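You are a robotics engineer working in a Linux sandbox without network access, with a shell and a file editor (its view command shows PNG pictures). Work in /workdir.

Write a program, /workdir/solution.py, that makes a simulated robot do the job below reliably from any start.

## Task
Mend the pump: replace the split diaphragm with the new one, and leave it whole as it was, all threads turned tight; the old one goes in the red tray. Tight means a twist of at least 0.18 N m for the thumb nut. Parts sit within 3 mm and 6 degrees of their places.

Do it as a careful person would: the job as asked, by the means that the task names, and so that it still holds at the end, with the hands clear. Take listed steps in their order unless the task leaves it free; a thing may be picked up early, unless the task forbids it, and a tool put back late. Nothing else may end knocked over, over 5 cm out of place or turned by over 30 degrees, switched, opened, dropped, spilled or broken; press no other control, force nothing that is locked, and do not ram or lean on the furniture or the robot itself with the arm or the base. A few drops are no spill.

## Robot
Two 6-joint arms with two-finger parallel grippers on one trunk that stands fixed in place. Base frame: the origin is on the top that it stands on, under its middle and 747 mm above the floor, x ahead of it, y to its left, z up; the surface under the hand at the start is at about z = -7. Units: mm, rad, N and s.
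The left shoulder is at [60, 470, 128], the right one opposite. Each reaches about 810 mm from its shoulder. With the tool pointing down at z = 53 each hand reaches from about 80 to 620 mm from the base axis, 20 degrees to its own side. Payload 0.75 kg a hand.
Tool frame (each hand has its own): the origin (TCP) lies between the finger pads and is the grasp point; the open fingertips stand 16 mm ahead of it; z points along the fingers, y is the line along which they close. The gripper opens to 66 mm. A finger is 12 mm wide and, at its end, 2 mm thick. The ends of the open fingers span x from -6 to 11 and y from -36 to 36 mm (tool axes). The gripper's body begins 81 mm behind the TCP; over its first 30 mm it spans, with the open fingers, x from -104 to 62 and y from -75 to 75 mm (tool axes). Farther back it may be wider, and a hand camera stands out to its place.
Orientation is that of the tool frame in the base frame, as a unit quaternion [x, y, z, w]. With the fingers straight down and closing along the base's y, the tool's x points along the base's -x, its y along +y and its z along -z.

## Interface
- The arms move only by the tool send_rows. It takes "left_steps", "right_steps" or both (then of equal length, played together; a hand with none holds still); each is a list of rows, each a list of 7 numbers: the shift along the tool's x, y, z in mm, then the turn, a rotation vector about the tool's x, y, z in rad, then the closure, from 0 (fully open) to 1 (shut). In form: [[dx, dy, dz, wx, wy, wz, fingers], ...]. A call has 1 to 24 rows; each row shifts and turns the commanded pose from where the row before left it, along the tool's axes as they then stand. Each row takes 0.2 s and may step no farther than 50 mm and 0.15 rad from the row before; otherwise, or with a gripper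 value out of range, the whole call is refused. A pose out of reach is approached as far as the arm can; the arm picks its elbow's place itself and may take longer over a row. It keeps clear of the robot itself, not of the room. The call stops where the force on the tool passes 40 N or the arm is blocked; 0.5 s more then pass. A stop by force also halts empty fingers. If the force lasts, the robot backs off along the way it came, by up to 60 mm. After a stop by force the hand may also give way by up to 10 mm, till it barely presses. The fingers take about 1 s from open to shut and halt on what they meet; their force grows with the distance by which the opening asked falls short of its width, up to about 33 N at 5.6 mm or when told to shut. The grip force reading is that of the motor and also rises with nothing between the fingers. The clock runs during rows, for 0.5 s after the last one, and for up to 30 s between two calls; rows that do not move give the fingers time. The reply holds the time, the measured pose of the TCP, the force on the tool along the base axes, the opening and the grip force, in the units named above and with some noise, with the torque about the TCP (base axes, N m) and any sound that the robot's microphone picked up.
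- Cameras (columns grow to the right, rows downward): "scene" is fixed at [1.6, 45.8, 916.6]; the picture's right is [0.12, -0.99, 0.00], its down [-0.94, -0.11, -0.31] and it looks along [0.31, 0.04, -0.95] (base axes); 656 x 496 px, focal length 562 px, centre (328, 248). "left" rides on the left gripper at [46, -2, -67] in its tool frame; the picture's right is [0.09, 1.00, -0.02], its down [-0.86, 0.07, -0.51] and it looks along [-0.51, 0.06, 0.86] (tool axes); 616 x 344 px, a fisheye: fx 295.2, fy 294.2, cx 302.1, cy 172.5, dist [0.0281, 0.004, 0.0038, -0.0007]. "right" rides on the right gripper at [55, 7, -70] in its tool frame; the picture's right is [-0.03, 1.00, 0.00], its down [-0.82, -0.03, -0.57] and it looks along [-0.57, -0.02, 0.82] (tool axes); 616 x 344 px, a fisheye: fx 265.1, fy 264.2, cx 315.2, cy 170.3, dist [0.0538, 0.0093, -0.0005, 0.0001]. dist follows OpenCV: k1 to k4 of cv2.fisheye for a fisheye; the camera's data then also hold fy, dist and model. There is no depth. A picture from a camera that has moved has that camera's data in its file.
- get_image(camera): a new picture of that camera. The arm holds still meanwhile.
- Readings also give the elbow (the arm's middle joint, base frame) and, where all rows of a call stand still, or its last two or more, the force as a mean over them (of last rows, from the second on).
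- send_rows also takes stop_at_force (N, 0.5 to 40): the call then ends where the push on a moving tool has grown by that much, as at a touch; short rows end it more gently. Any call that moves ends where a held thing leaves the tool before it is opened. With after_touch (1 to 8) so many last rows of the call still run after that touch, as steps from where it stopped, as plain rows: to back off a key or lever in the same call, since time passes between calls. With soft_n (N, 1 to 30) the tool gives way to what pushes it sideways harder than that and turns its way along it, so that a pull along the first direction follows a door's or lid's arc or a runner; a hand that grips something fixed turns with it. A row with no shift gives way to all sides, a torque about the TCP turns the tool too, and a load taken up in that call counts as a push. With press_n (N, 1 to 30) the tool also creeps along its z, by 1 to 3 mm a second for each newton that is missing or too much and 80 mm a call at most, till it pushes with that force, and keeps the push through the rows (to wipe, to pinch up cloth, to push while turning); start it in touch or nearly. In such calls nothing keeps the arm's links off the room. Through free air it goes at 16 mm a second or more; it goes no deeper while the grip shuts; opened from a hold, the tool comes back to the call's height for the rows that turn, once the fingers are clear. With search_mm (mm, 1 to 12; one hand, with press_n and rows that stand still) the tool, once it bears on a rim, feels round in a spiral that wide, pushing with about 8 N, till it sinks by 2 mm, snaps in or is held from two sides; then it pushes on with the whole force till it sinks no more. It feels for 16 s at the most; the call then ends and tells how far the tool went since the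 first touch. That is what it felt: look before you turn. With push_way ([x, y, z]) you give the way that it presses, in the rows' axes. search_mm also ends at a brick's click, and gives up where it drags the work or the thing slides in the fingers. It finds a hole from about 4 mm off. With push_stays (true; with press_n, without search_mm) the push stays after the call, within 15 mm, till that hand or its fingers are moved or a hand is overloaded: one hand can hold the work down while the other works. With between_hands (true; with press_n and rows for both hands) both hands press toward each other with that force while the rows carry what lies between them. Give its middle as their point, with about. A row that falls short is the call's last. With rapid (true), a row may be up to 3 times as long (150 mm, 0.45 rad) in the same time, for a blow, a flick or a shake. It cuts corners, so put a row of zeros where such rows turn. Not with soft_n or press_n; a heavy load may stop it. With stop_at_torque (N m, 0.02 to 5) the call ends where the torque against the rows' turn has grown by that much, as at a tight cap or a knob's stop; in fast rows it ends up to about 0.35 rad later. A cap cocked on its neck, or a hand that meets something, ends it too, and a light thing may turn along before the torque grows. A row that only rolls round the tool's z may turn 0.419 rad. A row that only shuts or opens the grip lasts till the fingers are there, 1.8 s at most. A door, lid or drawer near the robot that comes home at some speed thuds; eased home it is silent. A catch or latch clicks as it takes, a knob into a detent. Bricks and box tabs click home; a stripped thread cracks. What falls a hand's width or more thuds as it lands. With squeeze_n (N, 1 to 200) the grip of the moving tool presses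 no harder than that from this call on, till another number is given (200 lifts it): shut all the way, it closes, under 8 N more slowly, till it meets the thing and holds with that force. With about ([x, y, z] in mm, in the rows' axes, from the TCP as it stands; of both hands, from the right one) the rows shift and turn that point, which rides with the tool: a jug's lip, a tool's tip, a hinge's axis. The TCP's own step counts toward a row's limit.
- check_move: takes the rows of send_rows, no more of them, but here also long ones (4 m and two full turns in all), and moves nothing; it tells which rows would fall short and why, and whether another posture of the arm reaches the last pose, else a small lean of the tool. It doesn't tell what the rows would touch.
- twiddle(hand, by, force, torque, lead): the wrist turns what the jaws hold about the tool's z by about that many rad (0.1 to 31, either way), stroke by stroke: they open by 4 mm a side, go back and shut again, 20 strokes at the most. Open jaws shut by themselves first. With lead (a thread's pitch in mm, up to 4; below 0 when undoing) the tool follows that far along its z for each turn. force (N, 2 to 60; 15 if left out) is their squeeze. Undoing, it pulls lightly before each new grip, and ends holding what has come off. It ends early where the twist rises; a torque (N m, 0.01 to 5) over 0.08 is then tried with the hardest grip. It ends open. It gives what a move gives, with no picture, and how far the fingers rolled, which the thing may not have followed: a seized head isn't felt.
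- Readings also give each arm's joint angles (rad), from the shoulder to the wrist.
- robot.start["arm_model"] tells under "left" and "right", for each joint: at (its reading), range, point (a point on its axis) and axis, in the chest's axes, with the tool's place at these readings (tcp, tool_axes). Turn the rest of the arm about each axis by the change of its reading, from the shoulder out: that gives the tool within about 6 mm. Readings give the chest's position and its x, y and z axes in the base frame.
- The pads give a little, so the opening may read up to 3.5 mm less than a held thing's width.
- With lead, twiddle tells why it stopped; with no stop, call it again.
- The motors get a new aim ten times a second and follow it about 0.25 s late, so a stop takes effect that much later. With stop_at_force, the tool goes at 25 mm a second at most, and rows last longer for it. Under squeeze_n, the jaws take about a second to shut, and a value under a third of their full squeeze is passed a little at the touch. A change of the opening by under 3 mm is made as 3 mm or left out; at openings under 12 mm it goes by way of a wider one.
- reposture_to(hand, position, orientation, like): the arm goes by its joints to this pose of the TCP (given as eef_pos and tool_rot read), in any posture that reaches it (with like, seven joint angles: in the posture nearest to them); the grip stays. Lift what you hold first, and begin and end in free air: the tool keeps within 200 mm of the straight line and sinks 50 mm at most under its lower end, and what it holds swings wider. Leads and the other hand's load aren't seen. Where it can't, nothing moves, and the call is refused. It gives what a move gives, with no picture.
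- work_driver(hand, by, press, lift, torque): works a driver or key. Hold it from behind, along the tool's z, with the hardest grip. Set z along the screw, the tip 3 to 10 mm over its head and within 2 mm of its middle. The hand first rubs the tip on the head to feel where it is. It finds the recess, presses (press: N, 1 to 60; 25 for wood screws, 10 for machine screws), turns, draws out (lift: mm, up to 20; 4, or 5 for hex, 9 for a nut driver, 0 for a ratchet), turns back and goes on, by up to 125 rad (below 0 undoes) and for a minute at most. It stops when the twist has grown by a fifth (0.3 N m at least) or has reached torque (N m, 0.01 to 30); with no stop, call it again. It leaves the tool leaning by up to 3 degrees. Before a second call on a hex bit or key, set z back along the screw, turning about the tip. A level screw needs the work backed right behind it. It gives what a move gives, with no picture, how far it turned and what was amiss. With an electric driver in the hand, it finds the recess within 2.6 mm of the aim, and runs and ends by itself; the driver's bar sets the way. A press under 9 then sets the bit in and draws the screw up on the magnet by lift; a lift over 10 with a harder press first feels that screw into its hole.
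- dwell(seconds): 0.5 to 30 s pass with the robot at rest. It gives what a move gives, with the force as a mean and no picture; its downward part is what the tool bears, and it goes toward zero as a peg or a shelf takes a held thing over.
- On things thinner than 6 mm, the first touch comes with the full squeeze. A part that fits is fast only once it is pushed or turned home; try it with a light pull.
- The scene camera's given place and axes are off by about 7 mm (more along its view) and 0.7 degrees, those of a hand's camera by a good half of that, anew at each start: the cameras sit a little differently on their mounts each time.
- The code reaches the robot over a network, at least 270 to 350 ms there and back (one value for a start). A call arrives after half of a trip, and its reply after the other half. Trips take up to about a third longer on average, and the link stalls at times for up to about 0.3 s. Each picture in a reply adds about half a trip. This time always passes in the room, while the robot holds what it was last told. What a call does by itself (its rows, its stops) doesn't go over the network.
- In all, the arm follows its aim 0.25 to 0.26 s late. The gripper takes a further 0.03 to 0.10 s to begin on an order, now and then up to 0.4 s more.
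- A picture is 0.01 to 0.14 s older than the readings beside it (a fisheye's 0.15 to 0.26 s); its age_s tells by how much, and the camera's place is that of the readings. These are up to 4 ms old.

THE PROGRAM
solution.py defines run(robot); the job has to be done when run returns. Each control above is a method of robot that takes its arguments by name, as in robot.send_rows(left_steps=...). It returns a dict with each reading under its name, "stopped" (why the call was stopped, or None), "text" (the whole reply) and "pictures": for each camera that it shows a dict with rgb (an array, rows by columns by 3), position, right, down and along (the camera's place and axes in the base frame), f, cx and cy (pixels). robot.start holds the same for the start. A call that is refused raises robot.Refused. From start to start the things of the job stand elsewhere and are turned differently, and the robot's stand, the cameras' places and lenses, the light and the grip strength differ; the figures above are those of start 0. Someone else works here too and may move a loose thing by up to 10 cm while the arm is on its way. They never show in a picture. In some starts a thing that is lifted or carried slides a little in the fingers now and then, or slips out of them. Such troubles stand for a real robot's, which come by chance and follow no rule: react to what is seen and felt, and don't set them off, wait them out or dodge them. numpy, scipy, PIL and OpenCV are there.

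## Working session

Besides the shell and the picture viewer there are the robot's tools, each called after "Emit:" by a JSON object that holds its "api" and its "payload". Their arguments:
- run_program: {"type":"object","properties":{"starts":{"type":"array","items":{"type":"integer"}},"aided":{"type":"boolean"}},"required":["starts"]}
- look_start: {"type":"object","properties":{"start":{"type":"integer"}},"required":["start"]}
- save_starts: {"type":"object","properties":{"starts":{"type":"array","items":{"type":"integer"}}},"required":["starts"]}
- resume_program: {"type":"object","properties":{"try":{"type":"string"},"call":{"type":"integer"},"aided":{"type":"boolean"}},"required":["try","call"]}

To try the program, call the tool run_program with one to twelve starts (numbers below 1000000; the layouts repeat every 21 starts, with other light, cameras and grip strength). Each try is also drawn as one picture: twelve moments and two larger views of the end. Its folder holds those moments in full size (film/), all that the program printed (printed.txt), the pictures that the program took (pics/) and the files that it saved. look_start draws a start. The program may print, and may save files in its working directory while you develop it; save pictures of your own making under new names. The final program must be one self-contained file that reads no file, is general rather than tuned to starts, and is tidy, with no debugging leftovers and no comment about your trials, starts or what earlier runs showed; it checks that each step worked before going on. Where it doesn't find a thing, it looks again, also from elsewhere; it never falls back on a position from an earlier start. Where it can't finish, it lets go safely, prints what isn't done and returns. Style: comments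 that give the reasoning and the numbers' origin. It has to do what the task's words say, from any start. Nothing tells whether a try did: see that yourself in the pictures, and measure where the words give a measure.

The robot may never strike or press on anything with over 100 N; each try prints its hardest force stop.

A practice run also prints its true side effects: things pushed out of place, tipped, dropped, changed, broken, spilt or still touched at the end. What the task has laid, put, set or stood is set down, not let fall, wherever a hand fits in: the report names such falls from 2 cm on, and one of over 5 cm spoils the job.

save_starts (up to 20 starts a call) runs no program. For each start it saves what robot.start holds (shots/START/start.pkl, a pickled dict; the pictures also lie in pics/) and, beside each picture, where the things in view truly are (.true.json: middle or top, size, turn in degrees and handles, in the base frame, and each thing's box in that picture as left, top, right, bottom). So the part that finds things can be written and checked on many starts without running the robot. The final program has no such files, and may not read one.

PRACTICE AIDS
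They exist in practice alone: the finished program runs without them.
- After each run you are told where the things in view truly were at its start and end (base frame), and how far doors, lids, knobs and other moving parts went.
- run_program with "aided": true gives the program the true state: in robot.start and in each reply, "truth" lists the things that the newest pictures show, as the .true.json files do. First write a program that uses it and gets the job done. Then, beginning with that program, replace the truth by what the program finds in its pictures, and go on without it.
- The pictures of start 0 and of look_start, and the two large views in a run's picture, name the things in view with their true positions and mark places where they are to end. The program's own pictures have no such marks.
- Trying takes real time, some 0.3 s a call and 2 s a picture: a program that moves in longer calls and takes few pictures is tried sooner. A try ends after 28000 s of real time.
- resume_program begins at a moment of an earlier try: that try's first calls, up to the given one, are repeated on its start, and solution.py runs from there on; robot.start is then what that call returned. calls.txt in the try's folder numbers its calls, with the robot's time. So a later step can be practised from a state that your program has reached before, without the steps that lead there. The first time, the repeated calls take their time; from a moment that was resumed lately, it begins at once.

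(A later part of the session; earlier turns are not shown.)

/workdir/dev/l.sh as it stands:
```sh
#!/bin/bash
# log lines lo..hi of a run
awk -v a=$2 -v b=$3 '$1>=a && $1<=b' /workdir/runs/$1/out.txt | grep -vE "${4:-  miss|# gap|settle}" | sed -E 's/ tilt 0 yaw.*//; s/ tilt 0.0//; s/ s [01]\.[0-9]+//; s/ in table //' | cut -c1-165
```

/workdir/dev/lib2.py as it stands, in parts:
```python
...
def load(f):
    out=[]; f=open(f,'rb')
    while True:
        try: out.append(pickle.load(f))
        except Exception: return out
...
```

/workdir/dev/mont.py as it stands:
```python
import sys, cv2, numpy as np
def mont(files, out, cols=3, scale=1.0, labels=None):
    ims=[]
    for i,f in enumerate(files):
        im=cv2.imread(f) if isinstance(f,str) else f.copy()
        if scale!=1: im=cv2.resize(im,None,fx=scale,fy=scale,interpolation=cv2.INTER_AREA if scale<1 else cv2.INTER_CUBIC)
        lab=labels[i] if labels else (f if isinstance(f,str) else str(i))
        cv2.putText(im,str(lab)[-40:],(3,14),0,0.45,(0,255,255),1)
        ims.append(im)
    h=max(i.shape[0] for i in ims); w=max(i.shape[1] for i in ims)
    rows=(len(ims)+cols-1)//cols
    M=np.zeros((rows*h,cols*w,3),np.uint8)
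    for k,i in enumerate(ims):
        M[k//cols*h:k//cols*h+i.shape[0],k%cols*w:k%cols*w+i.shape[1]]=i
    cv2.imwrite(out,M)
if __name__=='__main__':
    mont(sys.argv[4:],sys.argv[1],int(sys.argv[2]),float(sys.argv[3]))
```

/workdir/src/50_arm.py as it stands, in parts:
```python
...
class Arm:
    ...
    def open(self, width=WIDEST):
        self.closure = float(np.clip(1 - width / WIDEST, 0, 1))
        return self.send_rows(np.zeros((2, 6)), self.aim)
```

```bash
cd /workdir && cat dev/hooks.py; dev/l.sh 040_start0 0 9999; ls runs/040_start0 runs/040_start0/ov
```

```text
# ======== development harness
import pickle, os, sys, time, itertools, json
np.set_printoptions(precision=1, suppress=True, linewidth=220)
MAXFAIL=4; STOP=None; RESUME=None
class Logger:
    def __init__(s,robot,n=0):
        s._r=robot; s.Refused=robot.Refused; s.start=robot.start; s._f=open('log.pkl','wb'); s.n=n; s._put('start',{},robot.start); s.truth=robot.start.get('truth'); s.fails=0; s.clock=0
        global LOG,OUT; LOG=s; OUT=open('out.txt','w',buffering=1); os.makedirs('ov',exist_ok=True); s.pic=None
    def _put(s,n,kw,r):
        r=dict(r,n=s.n); r['pictures']={c:dict(p,rgb=None) for c,p in r.get('pictures',{}).items()}
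        pickle.dump((n,kw,r),s._f); s._f.flush()
    def note(s,**kw): pickle.dump(('note',kw,{'pictures':{},'n':s.n}),s._f); s._f.flush()
    def __getattr__(s,n):
        if n.startswith('_'): raise AttributeError(n)
        def f(**kw):
            flush_pic()
            r=getattr(s._r,n)(**kw); s.n+=1; s._put(n,kw,r); s.truth=r.get('truth') or s.truth; s.clock=r.get('clock',s.clock); return r
        return f
def say(*a): print(LOG.n,*a,file=OUT)
def extra(r):
    return [l for l in r['text'].split('\n') if not l.startswith(('clock','left_','right_','chest','left joints allow','right joints allow'))]
def world_state(w):
    return dict(x=w.x.copy(),doubt=w.doubt.copy(),where=dict(w.where),lost=set(w.lost),scene_error=w.scene_error.copy(),things={k:(next((n for n,v in globals().items() if v is t.shape),t.shape.solids),t.scaled,t.parent,t.anchor) for k,t in w.things.items()},
      arms={k:{a:b for a,b in vars(v).items() if a not in('robot','world')} for k,v in w.arms.items()})
def world_from(d,robot=None):
    w=World(); w.x,w.doubt,w.where,w.lost,w.scene_error=d['x'].copy(),d['doubt'].copy(),dict(d['where']),set(d['lost']),d['scene_error'].copy()
    for k,(sh,sc,pa,an) in d['things'].items(): w.things[k]=Thing(globals()[sh] if isinstance(sh,str) else Shape(sh),sc,pa,an)
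    for k,v in d['arms'].items():
        a=w.arms[k]=Hand.__new__(Hand); vars(a).update(v); a.robot,a.world=robot,w
    return w
def overlay(p,k=2):
    im=cv2.resize((255*(p.rgb[...,::-1]/255)**0.75).astype(np.uint8),None,fx=k,fy=k,interpolation=cv2.INTER_CUBIC)
    for ed in p.fits:
        for a,s,kn in zip(ed['uv'],ed['sup'],ed['known']): cv2.circle(im,tuple(np.round((a+.5)*k-.5).astype(int)),1,((0,255,0) if kn else (255,255,0)) if s>0.3 else (0,0,255) if kn else (255,0,255),-1)
    return im
def flush_pic():
    p=LOG.pic
    if p is not None:
        cv2.imwrite(f'ov/{p.n:04d}.jpg',overlay(p),[1,88]); LOG.pic=None; LOG.note(after=world_state(WORLD))
KEY={'pump':'air pump','cover':'pump cover','near':'thumb nut','far':'thumb nut','new':'new diaphragm','old':'split diaphragm','tray':'red tray','keeper':'arm keeper','lever':'magnet arm'}
def truth_err(name):
    c=[t for t in (LOG.truth or []) if t['name']==KEY.get(name.split()[0]) and 'centre' in t]
    if not c: return ''
    T=WORLD.pose(name); so=WORLD.things[name].shape.solids; s=WORLD.scale(name)
    m=carry(T,s*np.array([-6 if name=='pump' else ((so[:,1]-so[:,3]).min()+(so[:,1]+so[:,3]).max())/2,0,(so[:,6].max()+(0 if name=='pump' else so[:,5].min()))/2]))
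    t=min(c,key=lambda t:np.linalg.norm(m-t['centre'])); return f"| err {m-t['centre']} tilt {t['tilt']} yaw {t['yaw']}"
class Halt(BaseException): pass
def log(kind,*a):
    if kind=='picture': a[0].fits=[]; a[0].n=LOG.n; LOG.pic=a[0]; LOG.note(before=world_state(WORLD))
    elif kind=='see':
        p,name,share=a; t=''
        if name in WORLD.things:
            T=WORLD.pose(name); par=WORLD.things[name].parent; rel=inv(WORLD.pose(par))@T
            t=f"at {T[:3,3]} yaw {np.degrees(heading(T)):.1f} tilt {np.degrees(np.arccos(min(1,T[2,2]))):.1f} in {par} {rel[:3,3]/(WORLD.size if par=='pump' else 1) if par!='table' else ''} s {WORLD.size:.3f} {truth_err(name)}"
        say(f"   see {name} {share:.2f} |u| {np.linalg.norm(p.fits[-1]['u']) if p.fits else 0:.1f}",t)
    elif kind=='call':
        arm,kw,r=a; f=sys._getframe(2); st=[]
        while f and f.f_code.co_name!='attempt': st.append(f.f_code.co_name); f=f.f_back
        say(f"{r['clock']}s {arm.side[0]}",'<'.join([x for x in st if x not in('send','play')][:2]),len(kw[arm.side+'_steps']),arm.pose[:3,3],'F',arm.force,'Mz',arm.twist,'w',arm.width,r['stopped'] or '',extra(r) or '')
    elif kind=='move':
        arm,q=a; say('      miss',(arm.chain(arm.q)[0]-arm.chain(q)[0])[:3,3],'dq',1000*(arm.q-q),'bias',1000*arm.bias,'q',np.round(arm.q,2).tolist())
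    elif kind=='step':
        job,title=a; i=[t for t,_ in job.steps()].index(title); flush_pic()
        pickle.dump((LOG.n,i,world_state(WORLD),{k:v for k,v in vars(job).items() if k not in('robot','world','hands')}),open(f'ck_{i}.pkl','wb'))
        say('## STEP',i,title,'t',LOG.clock,'cpu %.0f'%time.process_time()); print('step',i,'call',LOG.n,'t',LOG.clock) if 0 else 0
        if STOP==i: raise Halt
    else:
        say('#',kind,*[round(float(x),2) if isinstance(x,(float,np.floating)) else x for x in a])
        if kind=='FAILED':
            print(LOG.n,*a); LOG.fails+=1
            if LOG.fails>=MAXFAIL: raise Halt
def run(robot):
    global WORLD
    if robot.start['clock']>0:
        import glob
        def off(f):
            try: A=pickle.load(open(f,'rb'))[2]['arms']; return round(sum(np.abs(A[s]['read'][:3,3]-robot.start[s+'_eef_pos']).sum() for s in A),1)
            except Exception: return 1e9
        f=min(sorted(glob.glob('/workdir/runs/*/ck_*.pkl'),key=os.path.getmtime)[-1500:],key=off); print('resume',f[14:],off(f))
        n,i,d,v=pickle.load(open(f,'rb')); robot=Logger(robot,n); job=Job.__new__(Job); vars(job).update(v)
        job.robot,job.world=robot,world_from(d,robot); job.hands=list(job.world.arms.values())
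    else: job,i=Job(Logger(robot)),0
    WORLD=job.world
    try: job.work(job.steps()[i:])
    except Halt: print('halted')
    finally: flush_pic(); say('## END t',LOG.clock,'cpu %.0f'%time.process_time())
583 ## STEP 17 run the far nut down t 0 cpu 0
584 1245.8s l go<rest 24 [277.  559.1 215.3] F [7.6 2.7 2.6] Mz -0.02 w 39.7  
585 1247.5s l go<rest 4 [251.8 581.7 223.3] F [ 0.4  0.5 -3.4] Mz -0.03 w 39.7  
586 1249.3s r open<bring 2 [ 262.  -577.3  238.4] F [0.2 0.9 0.5] Mz -0.02 w 65.9  
587 1254.9s r go<views 23 [238.2   1.4  98.5] F [-1.9 -4.  -0.7] Mz -0.03 w 65.9  
588    see near nut nan |u| 0.0 at [195.7  93.9  52.1] yaw -76.1 in pump [-68.   0.  61.] | err [0.7 1.9 2.2]
588    see cover 0.99 |u| 2.2 at [209.4  31.4   6.1] yaw -77.7 in pump [-1.   0.3 12. ] | err [0.4 1.4 2.3]
588    see pump nan |u| 2.2 at [209.4  30.4  -5.2] yaw -77.6 | err [1.2 0.9 1.2]
589 1258.3s r go<views 9 [230.4  20.2  96.5] F [ -6.4 -13.5  -2.2] Mz -0.01 w 65.9  
590    see near nut 0.67 |u| 0.9 at [195.4  92.6  52.5] yaw -77.6 in pump [-67.9  -0.1  61.4] | err [0.4 0.6 2.6]
590    see cover 0.93 |u| 1.4 at [209.4  31.5   6.2] yaw -77.6 in pump [-1.   0.3 12. ] | err [0.4 1.5 2.4]
590    see pump 0.76 |u| 0.5 at [209.3  30.5  -5.1] yaw -77.5 | err [1.1 1.  1.3]
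591 1260.6s r open<reach_for 2 [230.5  20.2  97.6] F [ -4.9 -14.2  -2.9] Mz 0.0 w 38.7  
592 1263.5s r go<reach_for 10 [ 202.8 -154.8   81.9] F [ 0.8  2.9 -2.8] Mz 0.03 w 38.7  
593    see far nut 0.95 |u| 1.6 at [ 203.8 -152.9   -5.3] yaw 15.0 | err [1.8 1.1 1.8]
594 1266.1s r move<reach_for 6 [ 205.  -152.7   37.7] F [0.2 2.  3. ] Mz 0.0 w 38.7  
595    see far nut 0.82 |u| 0.9 at [ 203.8 -153.    -5.5] yaw 15.0 | err [1.8 1.  1.7]
596 1269.0s r move<reach_for 7 [ 203.1 -153.5   13.9] F [-2.  -2.5  1.8] Mz 0.0 w 38.7  
597 1270.4s r open<pinch 2 [ 203.4 -153.5   13.9] F [1.1 0.2 2.7] Mz -0.06 w 21.8  
598 1272.7s r move<lift 7 [ 202.4 -155.1   24.7] F [-1.9 -2.6 -4.6] Mz -0.03 w 21.8  
599 1274.3s r move<draw_clear 4 [ 201.5 -156.2   35.9] F [-1.  -1.4 -5.7] Mz -0.03 w 21.8  
600    see far nut 0.63 |u| 0.3 at [ 201.5 -156.1   16.4] yaw 75.0 tilt 1.0 in right [-0.5 -0.1 19.4] | err [1.6 1.  1.5] tilt 1 yaw 119.0
600    see far nut 0.93 |u| 1.7 at [ 202.5 -153.4   13.6] yaw 75.0 tilt 3.3 in right [-3.3 -0.3 22.1] | err [ 2.4  3.2 -1.3] tilt 1 yaw 119.0
601 1280.7s r go<insert 24 [225.7 -32.   97.5] F [-3.3 -9.7 -2.9] Mz 0.04 w 21.8  
602 1281.9s r go<insert 2 [225.8 -31.3  98.7] F [-1.2 -4.5 -0.1] Mz 0.03 w 21.8  
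603    see far nut 0.91 |u| 0.6 at [224.6 -32.3  76.4] yaw -137.6 tilt 0.5 in right [-3.4 -0.3 22. ] | err [-0.4 -0.3 -1.5] tilt 3 yaw -93.0
603    see near nut 0.79 |u| 1.4 at [195.4  92.7  52.6] yaw -77.5 in pump [-67.9  -0.3  61.5] | err [0.4 0.7 2.7]
603    see cover 0.98 |u| 1.4 at [209.6  31.4   6.1] yaw -77.5 in pump [-1.   0.3 12. ] | err [0.6 1.4 2.3]
604 1284.0s r move<insert 3 [224. -31.  92.] F [2.1 3.7 2.9] Mz -0.01 w 21.8  
605 1286.4s r home_in<line_up 8 [225.  -30.5  85.3] F [-0.6 -1.8 -0.1] Mz 0.0 w 21.8  
606 1288.9s r home_in<line_up 8 [225.1 -31.5  86.3] F [-2.  -4.4 -0.3] Mz 0.01 w 21.8  
607    see far nut 0.96 |u| 0.5 at [223.4 -32.6  64.1] yaw -137.3 tilt 0.1 in right [-3.5 -0.4 22.1] | err [-1.6 -0.6 -0.8] tilt 4 yaw -93.0
607    see near nut 0.77 |u| 1.1 at [195.5  92.5  52.7] yaw -77.4 in pump [-67.9  -0.2  61.7] | err [0.5 0.5 2.9]
607    see cover 0.99 |u| 0.9 at [209.6  31.3   6.1] yaw -77.5 in pump [-1.   0.3 12. ] | err [0.6 1.3 2.3]
607 # probe (0, 0) [68.3 -0.2 73.9]
608 1291.3s r sink<insert 5 [225.  -31.5  81.6] F [-0.3  2.3  5.2] Mz -0.06 w 21.8  
608 # sunk [68.4 -0.1 -3.3]
609 1292.8s r open<spin 2 [225.3 -31.7  81.6] F [1.  1.1 2.9] Mz -0.01 w 39.7  
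610 1293.9s r roll<spin 1 [225.2 -32.2  80.8] F [ 0.  -0.5  2.5] Mz 0.03 w 39.7  
611    see near nut 0.94 |u| 0.4 at [195.9  92.   52.8] yaw -77.5 in pump [-67.9  -0.2  61.7] | err [0.9 0.  2.9]
611    see far nut 0.14 |u| 0.6 at [223.7 -32.5  57.9] yaw -77.5 in pump [68.   0.  67.2] | err [-4.3 -5.5  3.1] tilt 51 yaw -95.0
611    see cover 0.99 |u| 1.0 at [209.8  31.2   6.1] yaw -77.4 in pump [-1.   0.3 12. ] | err [0.8 1.2 2.3]
611    see near nut 0.94 |u| 0.2 at [196.   92.   52.8] yaw -77.6 in pump [-67.9  -0.2  61.7] | err [ 1.  -0.   2.9]
611    see far nut 0.13 |u| 1.1 at [223.6 -32.6  57.9] yaw -77.6 in pump [68.   0.  67.2] | err [-4.4 -5.6  3.1] tilt 51 yaw -95.0
611    see cover 0.99 |u| 1.1 at [209.8  31.2   6.1] yaw -77.4 in pump [-1.   0.3 12. ] | err [0.8 1.2 2.3]
615 1301.9s r open<pinch 2 [223.6 -32.4  75. ] F [-0.8  0.3 -0.2] Mz 0.01 w 22.7  
616 1307.4s r roll<spin 23 [223.4 -31.6  76.4] F [ 1.7  5.1 -0.3] Mz 0.04 w 22.1  
616 # spin 5.49 None
617 1308.9s r open<spin 2 [223.4 -31.6  76.4] F [ 1.9  6.2 -0.9] Mz 0.03 w 39.0  
618 1312.6s r roll<spin 14 [223.4 -31.5  76.4] F [ 1.1  1.7 -2.5] Mz 0.0 w 39.0  
619    see near nut 0.86 |u| 0.3 at [196.   92.   52.8] yaw -77.4 in pump [-67.8  -0.2  61.7] | err [1.  0.  2.9]
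619    see far nut 0.29 |u| 1.2 at [224.  -32.5  57.1] yaw -77.4 in pump [68.  -0.  66.3] | err [ 3.  -5.5  1.2] tilt 60 yaw -53.0
619    see cover 0.96 |u| 1.1 at [209.8  31.2   6. ] yaw -77.4 in pump [-1.   0.3 12. ] | err [0.8 1.2 2.2]
624 1320.9s r open<pinch 2 [223.2 -31.8  73.6] F [ 3.2  8.7 -0.2] Mz -0.01 w 18.2  
624 # FAILED the fingers have missed the far nut
625 1322.3s r open<free_hands 2 [223.2 -31.8  73.6] F [ 2.2  7.1 -1.1] Mz 0.02 w 34.6  
626 1325.0s r move<back_off 8 [222.3 -31.3 134.1] F [ 2.1  5.2 -2.4] Mz 0.03 w 34.6  
627 1326.5s r open<reach_for 2 [222.2 -31.7 134.4] F [-0.5 -2.8 -5.4] Mz 0.01 w 39.4  
628 1332.0s r go<reach_for 23 [222.7 -32.1 141.8] F [ 3.   8.6 -1. ] Mz 0.03 w 39.4  
629    see near nut nan |u| 0.0 at [195.6  92.4  52.7] yaw -77.3 in pump [-67.9  -0.2  61.6] | err [-0.4  4.4  2.8]
629    see far nut 0.21 |u| 1.3 at [223.7 -32.1  56.1] yaw -77.3 in pump [68.  -0.  65.3] | err [-4.3 -8.1  0.3] tilt 90 yaw 29.0
629    see cover 0.86 |u| 4.7 at [213.4  27.7   6. ] yaw -74.7 in pump [-1.   0.3 12. ] | err [0.4 0.7 2.2]
629    see near nut nan |u| 4.7 at [195.6  92.4  52.7] yaw -77.3 in pump [-67.9  -0.2  61.6] | err [-0.4  4.4  2.8]
629    see far nut 0.38 |u| 3.3 at [223.7 -32.1  56.1] yaw -77.3 in pump [68.  -0.  65.3] | err [-4.3 -8.1  0.3] tilt 90 yaw 29.0
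629    see cover 0.85 |u| 1.5 at [213.4  27.6   6. ] yaw -74.4 in pump [-1.   0.3 12. ] | err [0.4 0.6 2.2]
629 # search 0.26 [240.   42.2] -101.34
629    see near nut 0.00 |u| 0.0 at [252.4 104.8  52.7] yaw -101.3 in pump [-67.9  -0.2  61.6] | err [56.4 16.8  2.8]
629    see far nut 0.44 |u| 0.6 at [227.4 -20.4  56.1] yaw -101.3 in pump [68.   0.  65.3] | err [-0.6  3.6  0.3] tilt 90 yaw 29.0
629    see cover 0.24 |u| 2.8 at [240.5  43.1   6. ] yaw -101.4 in pump [-1.   0.3 12. ] | err [27.5 16.1  2.2]
629 # search 0.23 [160.  -13.8] -9.34
629    see near nut 0.10 |u| 1.7 at [97.  -3.6 52.7] yaw -9.3 in pump [-67.9  -0.2  61.6] | err [-131.    20.4   -3.2] tilt 90 yaw 29.0
629    see far nut 0.50 |u| 1.3 at [223.  -24.2  56.1] yaw -9.3 in pump [68.   0.  65.3] | err [-5.  -0.2  0.3] tilt 90 yaw 29.0
629    see cover 0.08 |u| 1.2 at [159.1 -13.4   6. ] yaw -9.4 in pump [-1.   0.3 12. ] | err [-53.9 -40.4   2.2]
629 # search 0.22 [264.   32.2] -125.34
629    see near nut 0.00 |u| 0.0 at [300.7  84.3  52.7] yaw -125.3 in pump [-67.9  -0.2  61.6] | err [104.7  -3.7   2.8]
629    see far nut 0.42 |u| 0.5 at [227.1 -19.9  56.1] yaw -125.3 in pump [68.   0.  65.3] | err [-0.9  4.1  0.3] tilt 90 yaw 29.0
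629    see cover 0.08 |u| 2.6 at [264.8  32.8   6. ] yaw -125.4 in pump [-1.   0.3 12. ] | err [51.8  5.8  2.2]
630 1336.5s r move<reach_for 6 [230.2 -36.2 100.3] F [-2.2 -4.6  0.7] Mz -0.06 w 39.4  
631    see near nut nan |u| 0.0 at [196.   88.   52.7] yaw -74.3 in pump [-67.9  -0.2  61.6] | err [-0.  -0.   2.8]
631    see far nut 0.23 |u| 0.8 at [230.6 -34.9  56.1] yaw -74.3 in pump [68.  -0.  65.3] | err [  2.6 -10.9   0.3] tilt 90 yaw 29.0
631    see cover 0.82 |u| 1.0 at [213.6  27.8   6. ] yaw -74.4 in pump [-1.   0.3 12. ] | err [0.6 0.8 2.2]
631    see near nut nan |u| 1.0 at [196.   88.   52.7] yaw -74.3 in pump [-67.9  -0.2  61.6] | err [-0.  -0.   2.8]
631    see far nut 0.26 |u| 0.4 at [230.6 -34.9  56.1] yaw -74.3 in pump [68.  -0.  65.3] | err [  2.6 -10.9   0.3] tilt 90 yaw 29.0
631    see cover 0.82 |u| 0.2 at [213.8  27.9   6. ] yaw -74.4 in pump [-1.   0.3 12. ] | err [0.8 0.9 2.2]
632 1340.5s r move<reach_for 7 [231.7 -34.9  74.8] F [1.2 4.9 2. ] Mz -0.02 w 39.4  
633 1341.8s r open<spin 2 [231.7 -35.   74.7] F [2.4 4.9 2. ] Mz -0.02 w 39.4  
634 1344.2s r roll<spin 7 [232.1 -34.6  74.7] F [-1.  -2.1 -0.4] Mz 0.02 w 39.4  
635    see near nut 0.73 |u| 1.1 at [196.2  88.   52.6] yaw -74.3 in pump [-67.9  -0.2  61.6] | err [ 0.2 -0.   2.8]
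635    see far nut 0.21 |u| 0.3 at [230.9 -34.8  57.1] yaw -74.3 in pump [68.   0.  66.3] | err [15.9 -0.8  2.2] tilt 90 yaw -134.0
635    see cover 0.96 |u| 1.4 at [213.8  27.7   6. ] yaw -74.3 in pump [-1.   0.3 12. ] | err [0.8 0.7 2.2]
635    see near nut 0.90 |u| 0.6 at [194.2  89.5  52.6] yaw -73.5 in pump [-67.9  -0.2  61.6] | err [-1.8  1.5  2.8]
635    see far nut 0.26 |u| 0.3 at [230.5 -32.9  57. ] yaw -73.5 in pump [68.   0.  66.3] | err [15.5  1.1  2.2] tilt 90 yaw -134.0
635    see cover 0.95 |u| 9.0 at [214.1  27.4   6. ] yaw -74.1 in pump [-1.   0.3 12. ] | err [1.1 0.4 2.2]
636 1351.9s r open<pinch 2 [231.6 -34.4  74.7] F [-0.8 -1.3  1.9] Mz -0.03 w 13.8  
636 # FAILED the fingers have missed the far nut
636 ## END t 1351.9 cpu 7
runs/040_start0:
calls.txt
ck_17.pkl
film
film.png
log.pkl
out.txt
ov
pics
printed.txt
solution.py

runs/040_start0/ov:
0588.jpg
0590.jpg
0593.jpg
0595.jpg
0600.jpg
0603.jpg
0607.jpg
0611.jpg
0619.jpg
0629.jpg
0631.jpg
0635.jpg
```

View /workdir/runs/040_start0/film.png

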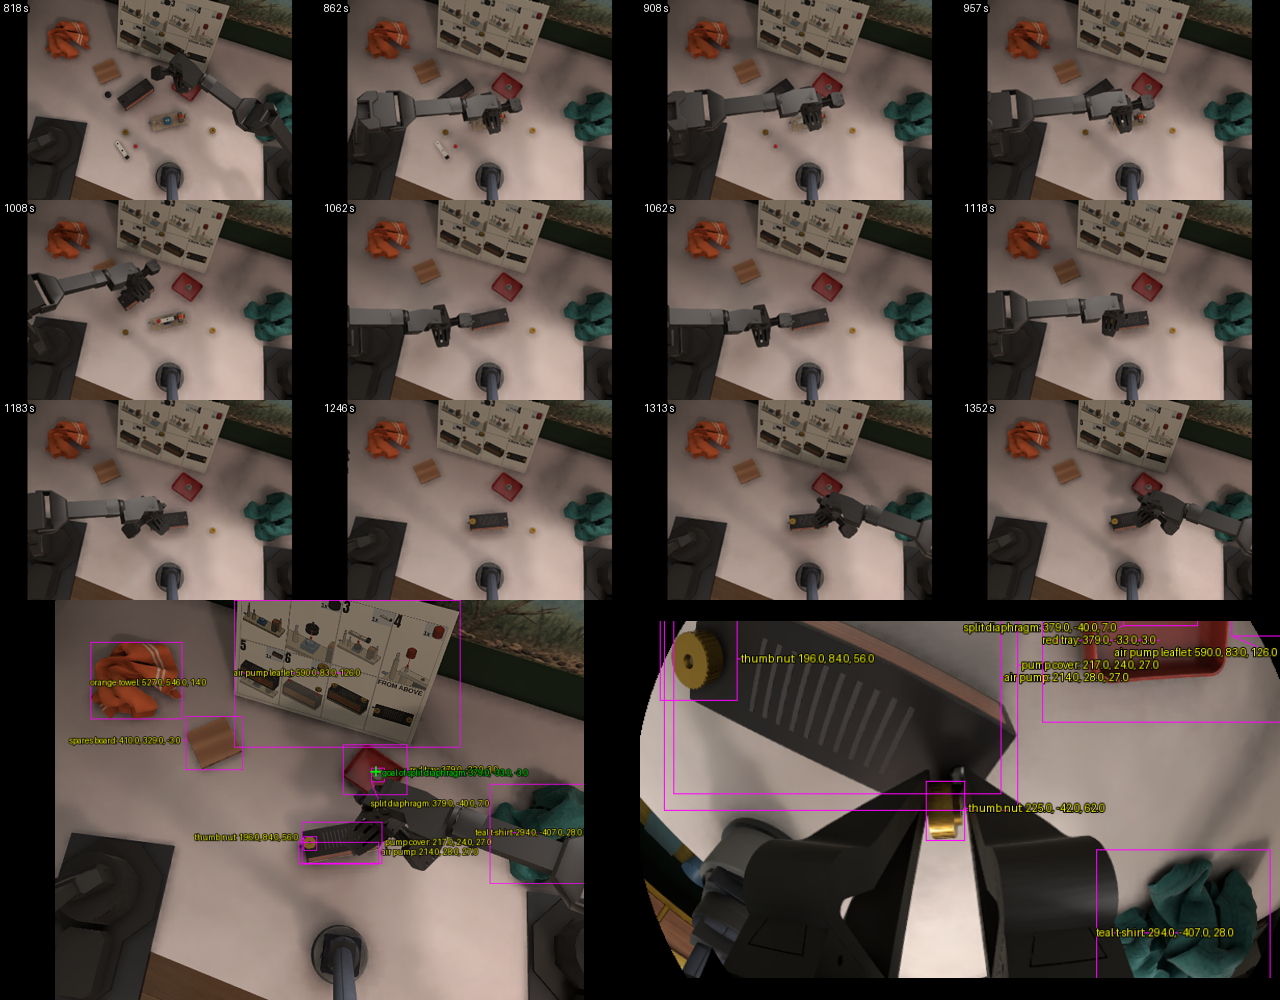

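```bash
cd /workdir && python3 dev/mont.py view/a.jpg 2 0.62 runs/040_start0/ov/{0588,0590,0595,0600,0603,0607,0611,0619,0629,0631}.jpg; ls runs/040_start0/pics | head -30
```

```text
650_right.json
650_right.png
652_right.json
652_right.png
655_right.json
655_right.png
657_right.json
657_right.png
662_right.json
662_right.png
665_right.json
665_right.png
669_right.json
669_right.png
673_right.json
673_right.png
682_right.json
682_right.png
692_right.json
692_right.png
694_right.json
694_right.png
698_right.json
698_right.png
```

View /workdir/view/a.jpg

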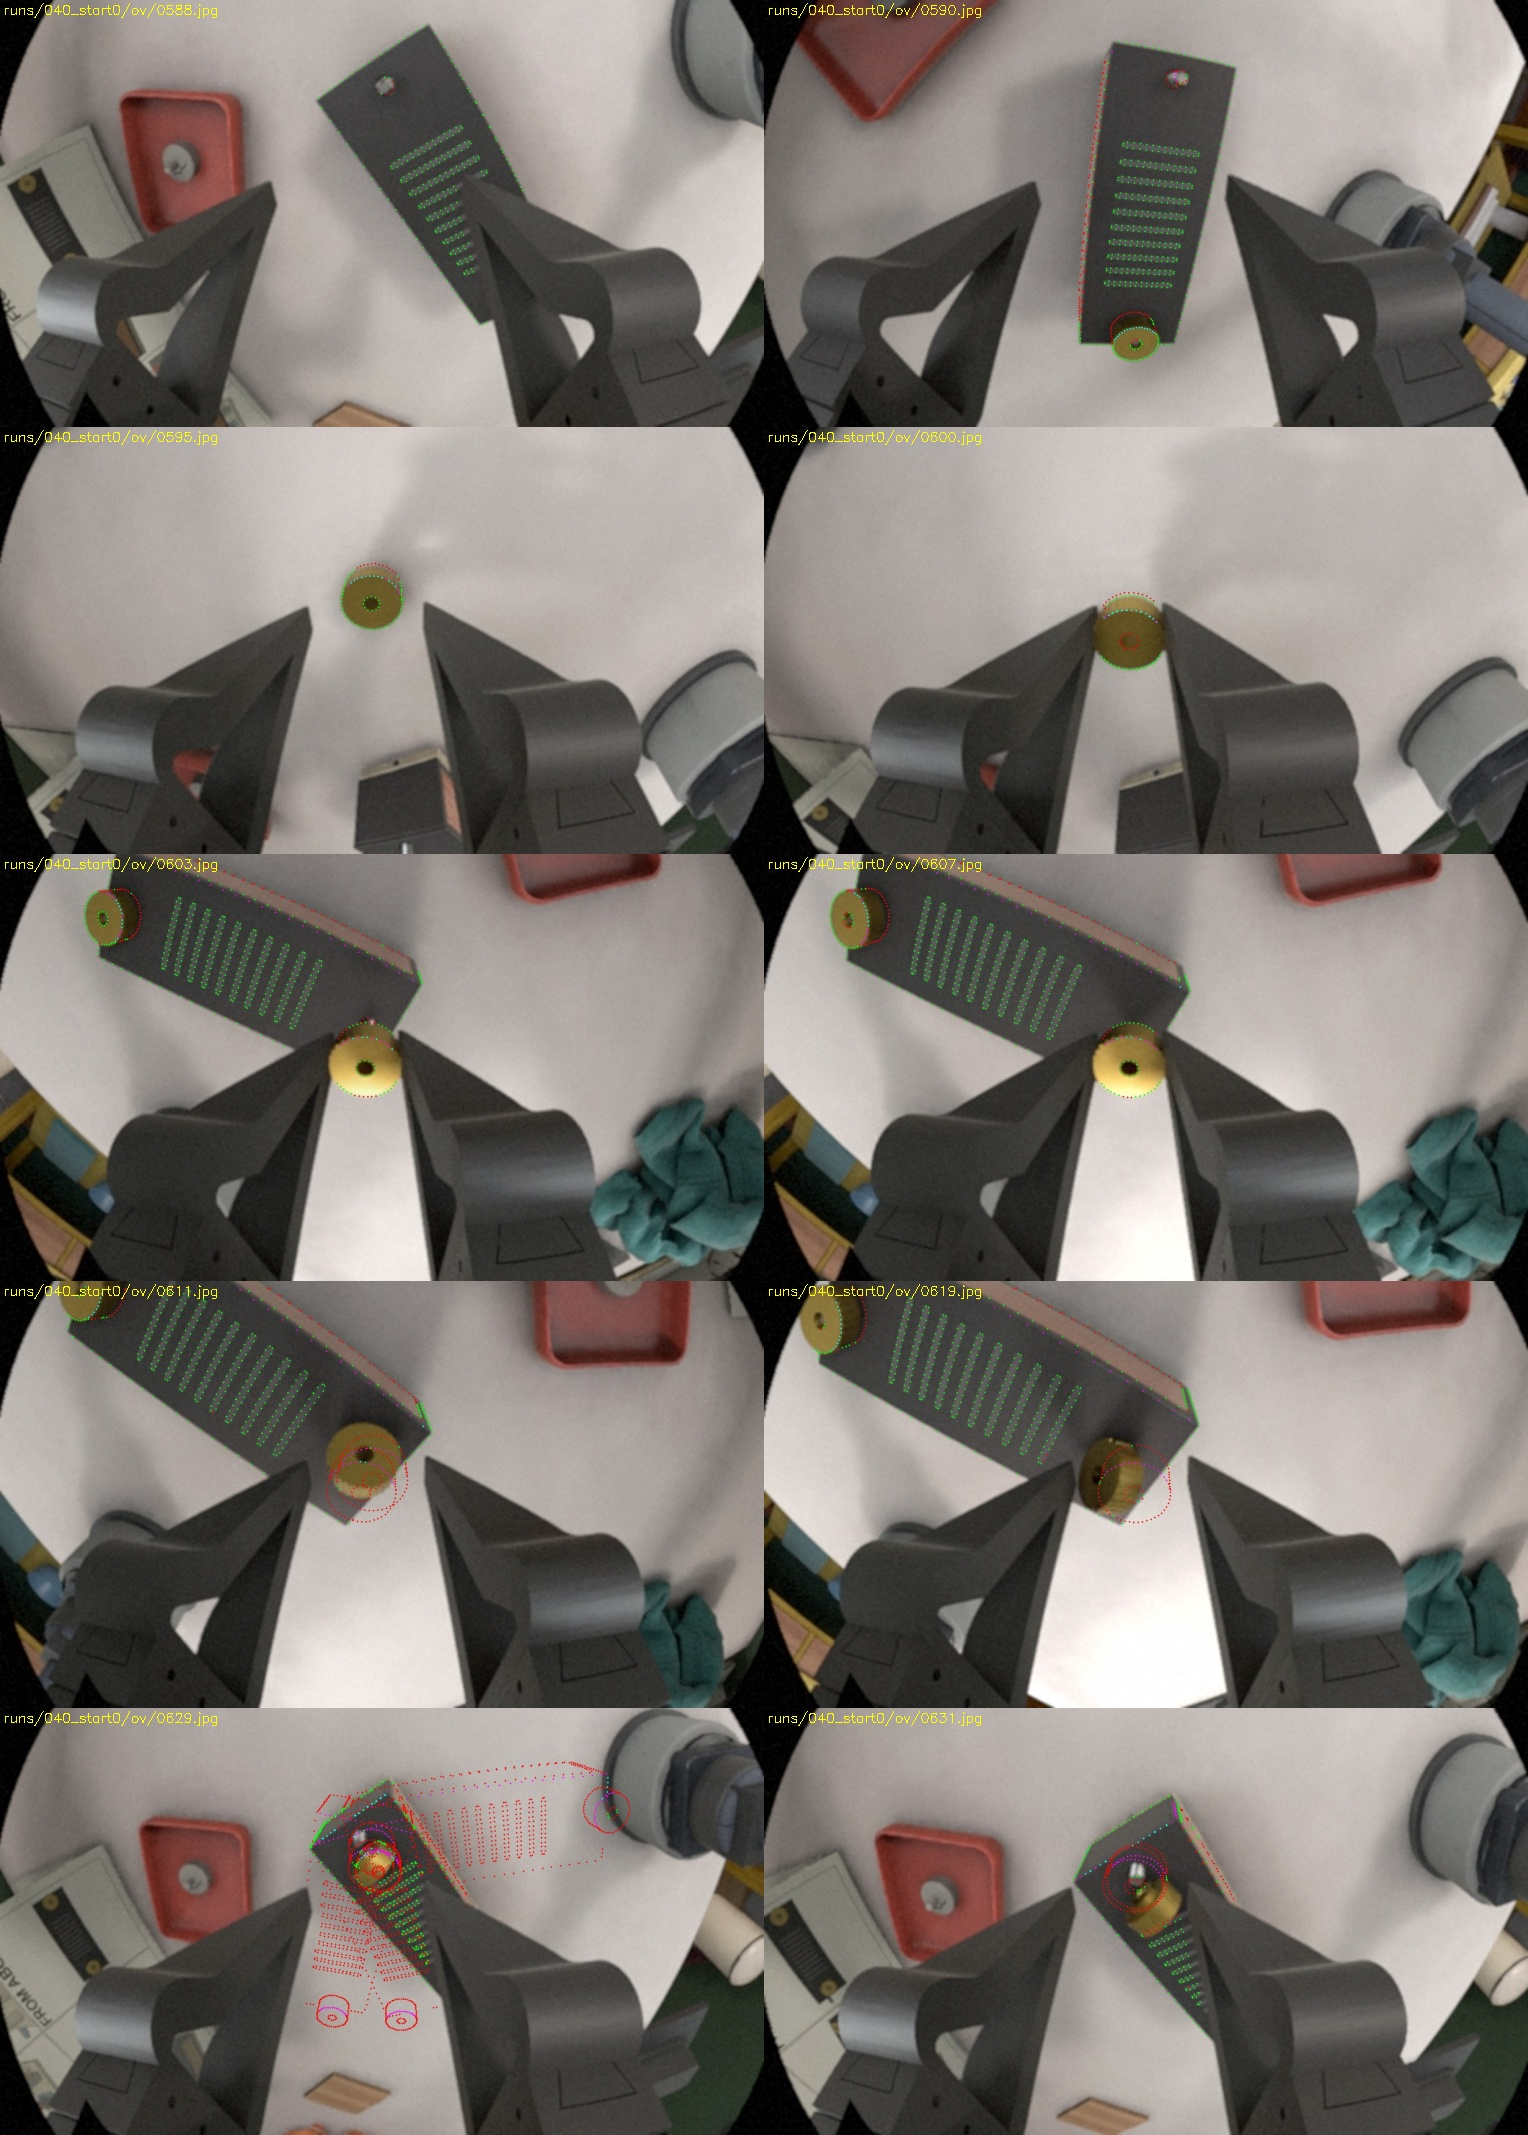

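```bash
cd /workdir && cat dev/t4.py dev/lib2.py; python3 - <<'E'
import json,glob,cv2,numpy as np
for f in sorted(glob.glob('shots/0/pics/*scene*.true.json'))[:1]:
    d=json.load(open(f))
    for t in (d if isinstance(d,list) else d['things']): print(t)
a=cv2.imread('runs/040_start0/pics/694_right.png')[110:210,250:360]
b=cv2.imread('runs/040_start0/pics/698_right.png')[110:210,250:360]
cv2.imwrite('view/a.png',cv2.resize(np.hstack([a,b]),None,fx=6,fy=6,interpolation=cv2.INTER_CUBIC))
E
ls runs/040_start0/film
```

```text
from lib2 import *
import re
S=[]
for run in ['037_start0','037_start1','037_start17','037_start9','039_start0','035_start0']:
    V=views(run,which='before'); done=set()
    for l in open(f'../runs/{run}/out.txt'):
        m=re.match(r'(\d+)\s+see ([a-z]+ nut) [01]\..* in (left|right|table)',l)
        if m and (m[2],m[3]) not in done: done.add((m[2],m[3])); S.append((V[int(m[1])],m[2],m[3]))
print(len(S))
def ev(sh):
    out=[]
    for p,name,par in S:
        w=p.w; mem=w.remember(); w.things[name]=w.things[name]._replace(shape=sh); T=w.pose(name); p.fits=[]; s=w.see(p,name,0); out.append((s,np.linalg.norm(p.fits[-1]['u']),(w.pose(name)-T)[2,3])); w.recall(mem)
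    out=np.array(out); h=np.array([s[2]!='table' for s in S]); return out[h].mean(0),out[~h].mean(0)
if __name__=='__main__':
 for r in (12.0,12.2,12.4):
  for h in (12,12.5,13):
    for hole in (3.3,):
        print(r,h,hole,*ev(Shape([disc(0,0,r,0,h,'brass'),disc(0,0,hole,h-.1,h+.05,'hole')])))
import sys,glob; sys.path.insert(0,'/workdir/dev')
from mont import mont
for f in sorted(glob.glob('/workdir/src/*.py'))+['/workdir/dev/hooks.py']: exec(compile(open(f).read(),f,'exec'))
np.set_printoptions(precision=2,suppress=True,linewidth=200)
SHOW=set()
def log(k,*a):
    if k in SHOW: print('  #',k,*[round(float(x),2) if isinstance(x,(float,np.floating)) else x for x in a if not isinstance(x,Picture)])
def load(f):
    out=[]; f=open(f,'rb')
    while True:
        try: out.append(pickle.load(f))
        except Exception: return out
def views(run,lo=0,hi=1e9,which='after'):
    d=glob.glob(f'/workdir/runs/{run}*')[0] if not os.path.exists(f'/workdir/runs/{run}') else f'/workdir/runs/{run}'; out={}; p=None
    L=load(d+'/log.pkl'); files=iter(sorted((f for f in glob.glob(d+'/pics/*.png') if not os.path.basename(f).startswith('000_')),key=lambda f:int(os.path.basename(f).split('_')[0]))[-sum(x[0]=='get_image' for x in L):])
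    for n,kw,r in L:
        if n=='get_image':
            c=kw['camera']; p=None; file=next(files); assert file.endswith(c+'.png')
            if lo<=r['n']<=hi:
                r['pictures'][c]['rgb']=cv2.imread(file)[...,::-1]
                p=out[r['n']]=Picture(r,c); p.truth=r.get('truth'); p.n=r['n']; p.fits=[]
        elif n=='note' and p is not None:
            for k in ('before','after'):
                if k in kw: setattr(p,k,kw[k])
    for p in out.values():
        p.w=world_from(getattr(p,which,p.before))
        p.joints={k:a.q for k,a in p.w.arms.items()}
    return out
def draw(p,w=None,names=None):
    w=w or p.w; p.fits=[]; N=list(w.things); sc=[w.in_view(p,n) for n in N]
    for n in names or [n for n in N if n not in('stand','leaflet')]:
        try: e=visible_edges(p,sc,N.index(n),w.hidden_by_arms(p)); p.fits.append(dict(e,sup=np.ones(len(e['uv']))))
        except Exception: pass
    return overlay(p)
def ck(run,i):
    n,i,d,v=pickle.load(open(f'/workdir/runs/{run}/ck_{i}.pkl','rb')); job=Job.__new__(Job); vars(job).update(v); job.world=world_from(d); job.hands=list(job.world.arms.values()); return job
def things(w):
    for n in w.things: T=w.pose(n); print(' ',n,w.things[n].parent,T[:3,3].round(1),np.degrees(heading(T)).round())
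{'name': 'air pump', 'centre': [225.0, 37.0, 27.0], 'size': [161.0, 54.0, 67.0], 'yaw': -74.0, 'tilt': 0, 'foot_top_z': [-7.0, 60.0], 'box': [298, 279, 396, 319]}
{'name': 'pump cover', 'centre': [226.0, 32.0, 27.0], 'size': [150.0, 54.0, 46.0], 'yaw': -74.0, 'tilt': 0, 'foot_top_z': [4.0, 50.0], 'box': [302, 265, 400, 318]}
{'name': 'new diaphragm', 'centre': [301.0, 301.0, 4.0], 'size': [27.0, 27.0, 21.0], 'yaw': 143.0, 'tilt': 0, 'foot_top_z': [-7.0, 14.0], 'box': [192, 227, 208, 243]}
{'name': 'thumb nut', 'centre': [208.0, 93.0, 57.0], 'size': [23.0, 23.0, 12.0], 'yaw': -32.0, 'tilt': 0, 'foot_top_z': [51.0, 63.0], 'box': [303, 285, 319, 301]}
{'name': 'thumb nut', 'centre': [244.0, -30.0, 58.0], 'size': [23.0, 23.0, 12.0], 'yaw': -79.0, 'tilt': 0, 'foot_top_z': [52.0, 64.0], 'box': [383, 273, 399, 289]}
{'name': 'scrap', 'top': [379.0, -33.0, -3.0], 'size': [106.0, 87.0], 'yaw': 60.0}
{'name': 'red tray', 'centre': [379.0, -33.0, 3.0], 'size': [112.0, 92.0, 20.0], 'yaw': 60.0, 'tilt': 0, 'foot_top_z': [-7.0, 13.0], 'box': [357, 179, 436, 252]}
{'name': 'air pump leaflet', 'centre': [590.0, 83.0, 126.0], 'size': [420.0, 193.0, 265.0], 'yaw': -101.0, 'tilt': 0, 'foot_top_z': [-7.0, 258.0], 'box': [224, 0, 502, 180]}
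{'name': 'spares board', 'centre': [410.0, 329.0, -3.0], 'size': [96.0, 96.0, 9.0], 'yaw': -56.0, 'tilt': 0, 'foot_top_z': [-7.0, 2.0], 'box': [165, 151, 232, 210]}
{'name': 'teal t-shirt', 'centre': [294.0, -407.0, 28.0], 'corners': [[190.0, -352.0, -4.0], [325.0, -503.0, 52.0], [388.0, -432.0, 24.0], [306.0, -284.0, -2.0]], 'top_z': 96.0, 'own_corners': [[305.0, -472.0, -6.0], [270.0, -411.0, -6.0], [329.0, -307.0, -6.0], [338.0, -393.0, -6.0]], 'lies_open': 0.17, 'neck': [319.0, -397.0, 70.0], 'box': [536, 230, 656, 351]}
00_818s.png
01_862s.png
02_908s.png
03_957s.png
04_1008s.png
05_1062s.png
06_1062s.png
07_1118s.png
08_1183s.png
09_1246s.png
10_1313s.png
11_1352s.png
```

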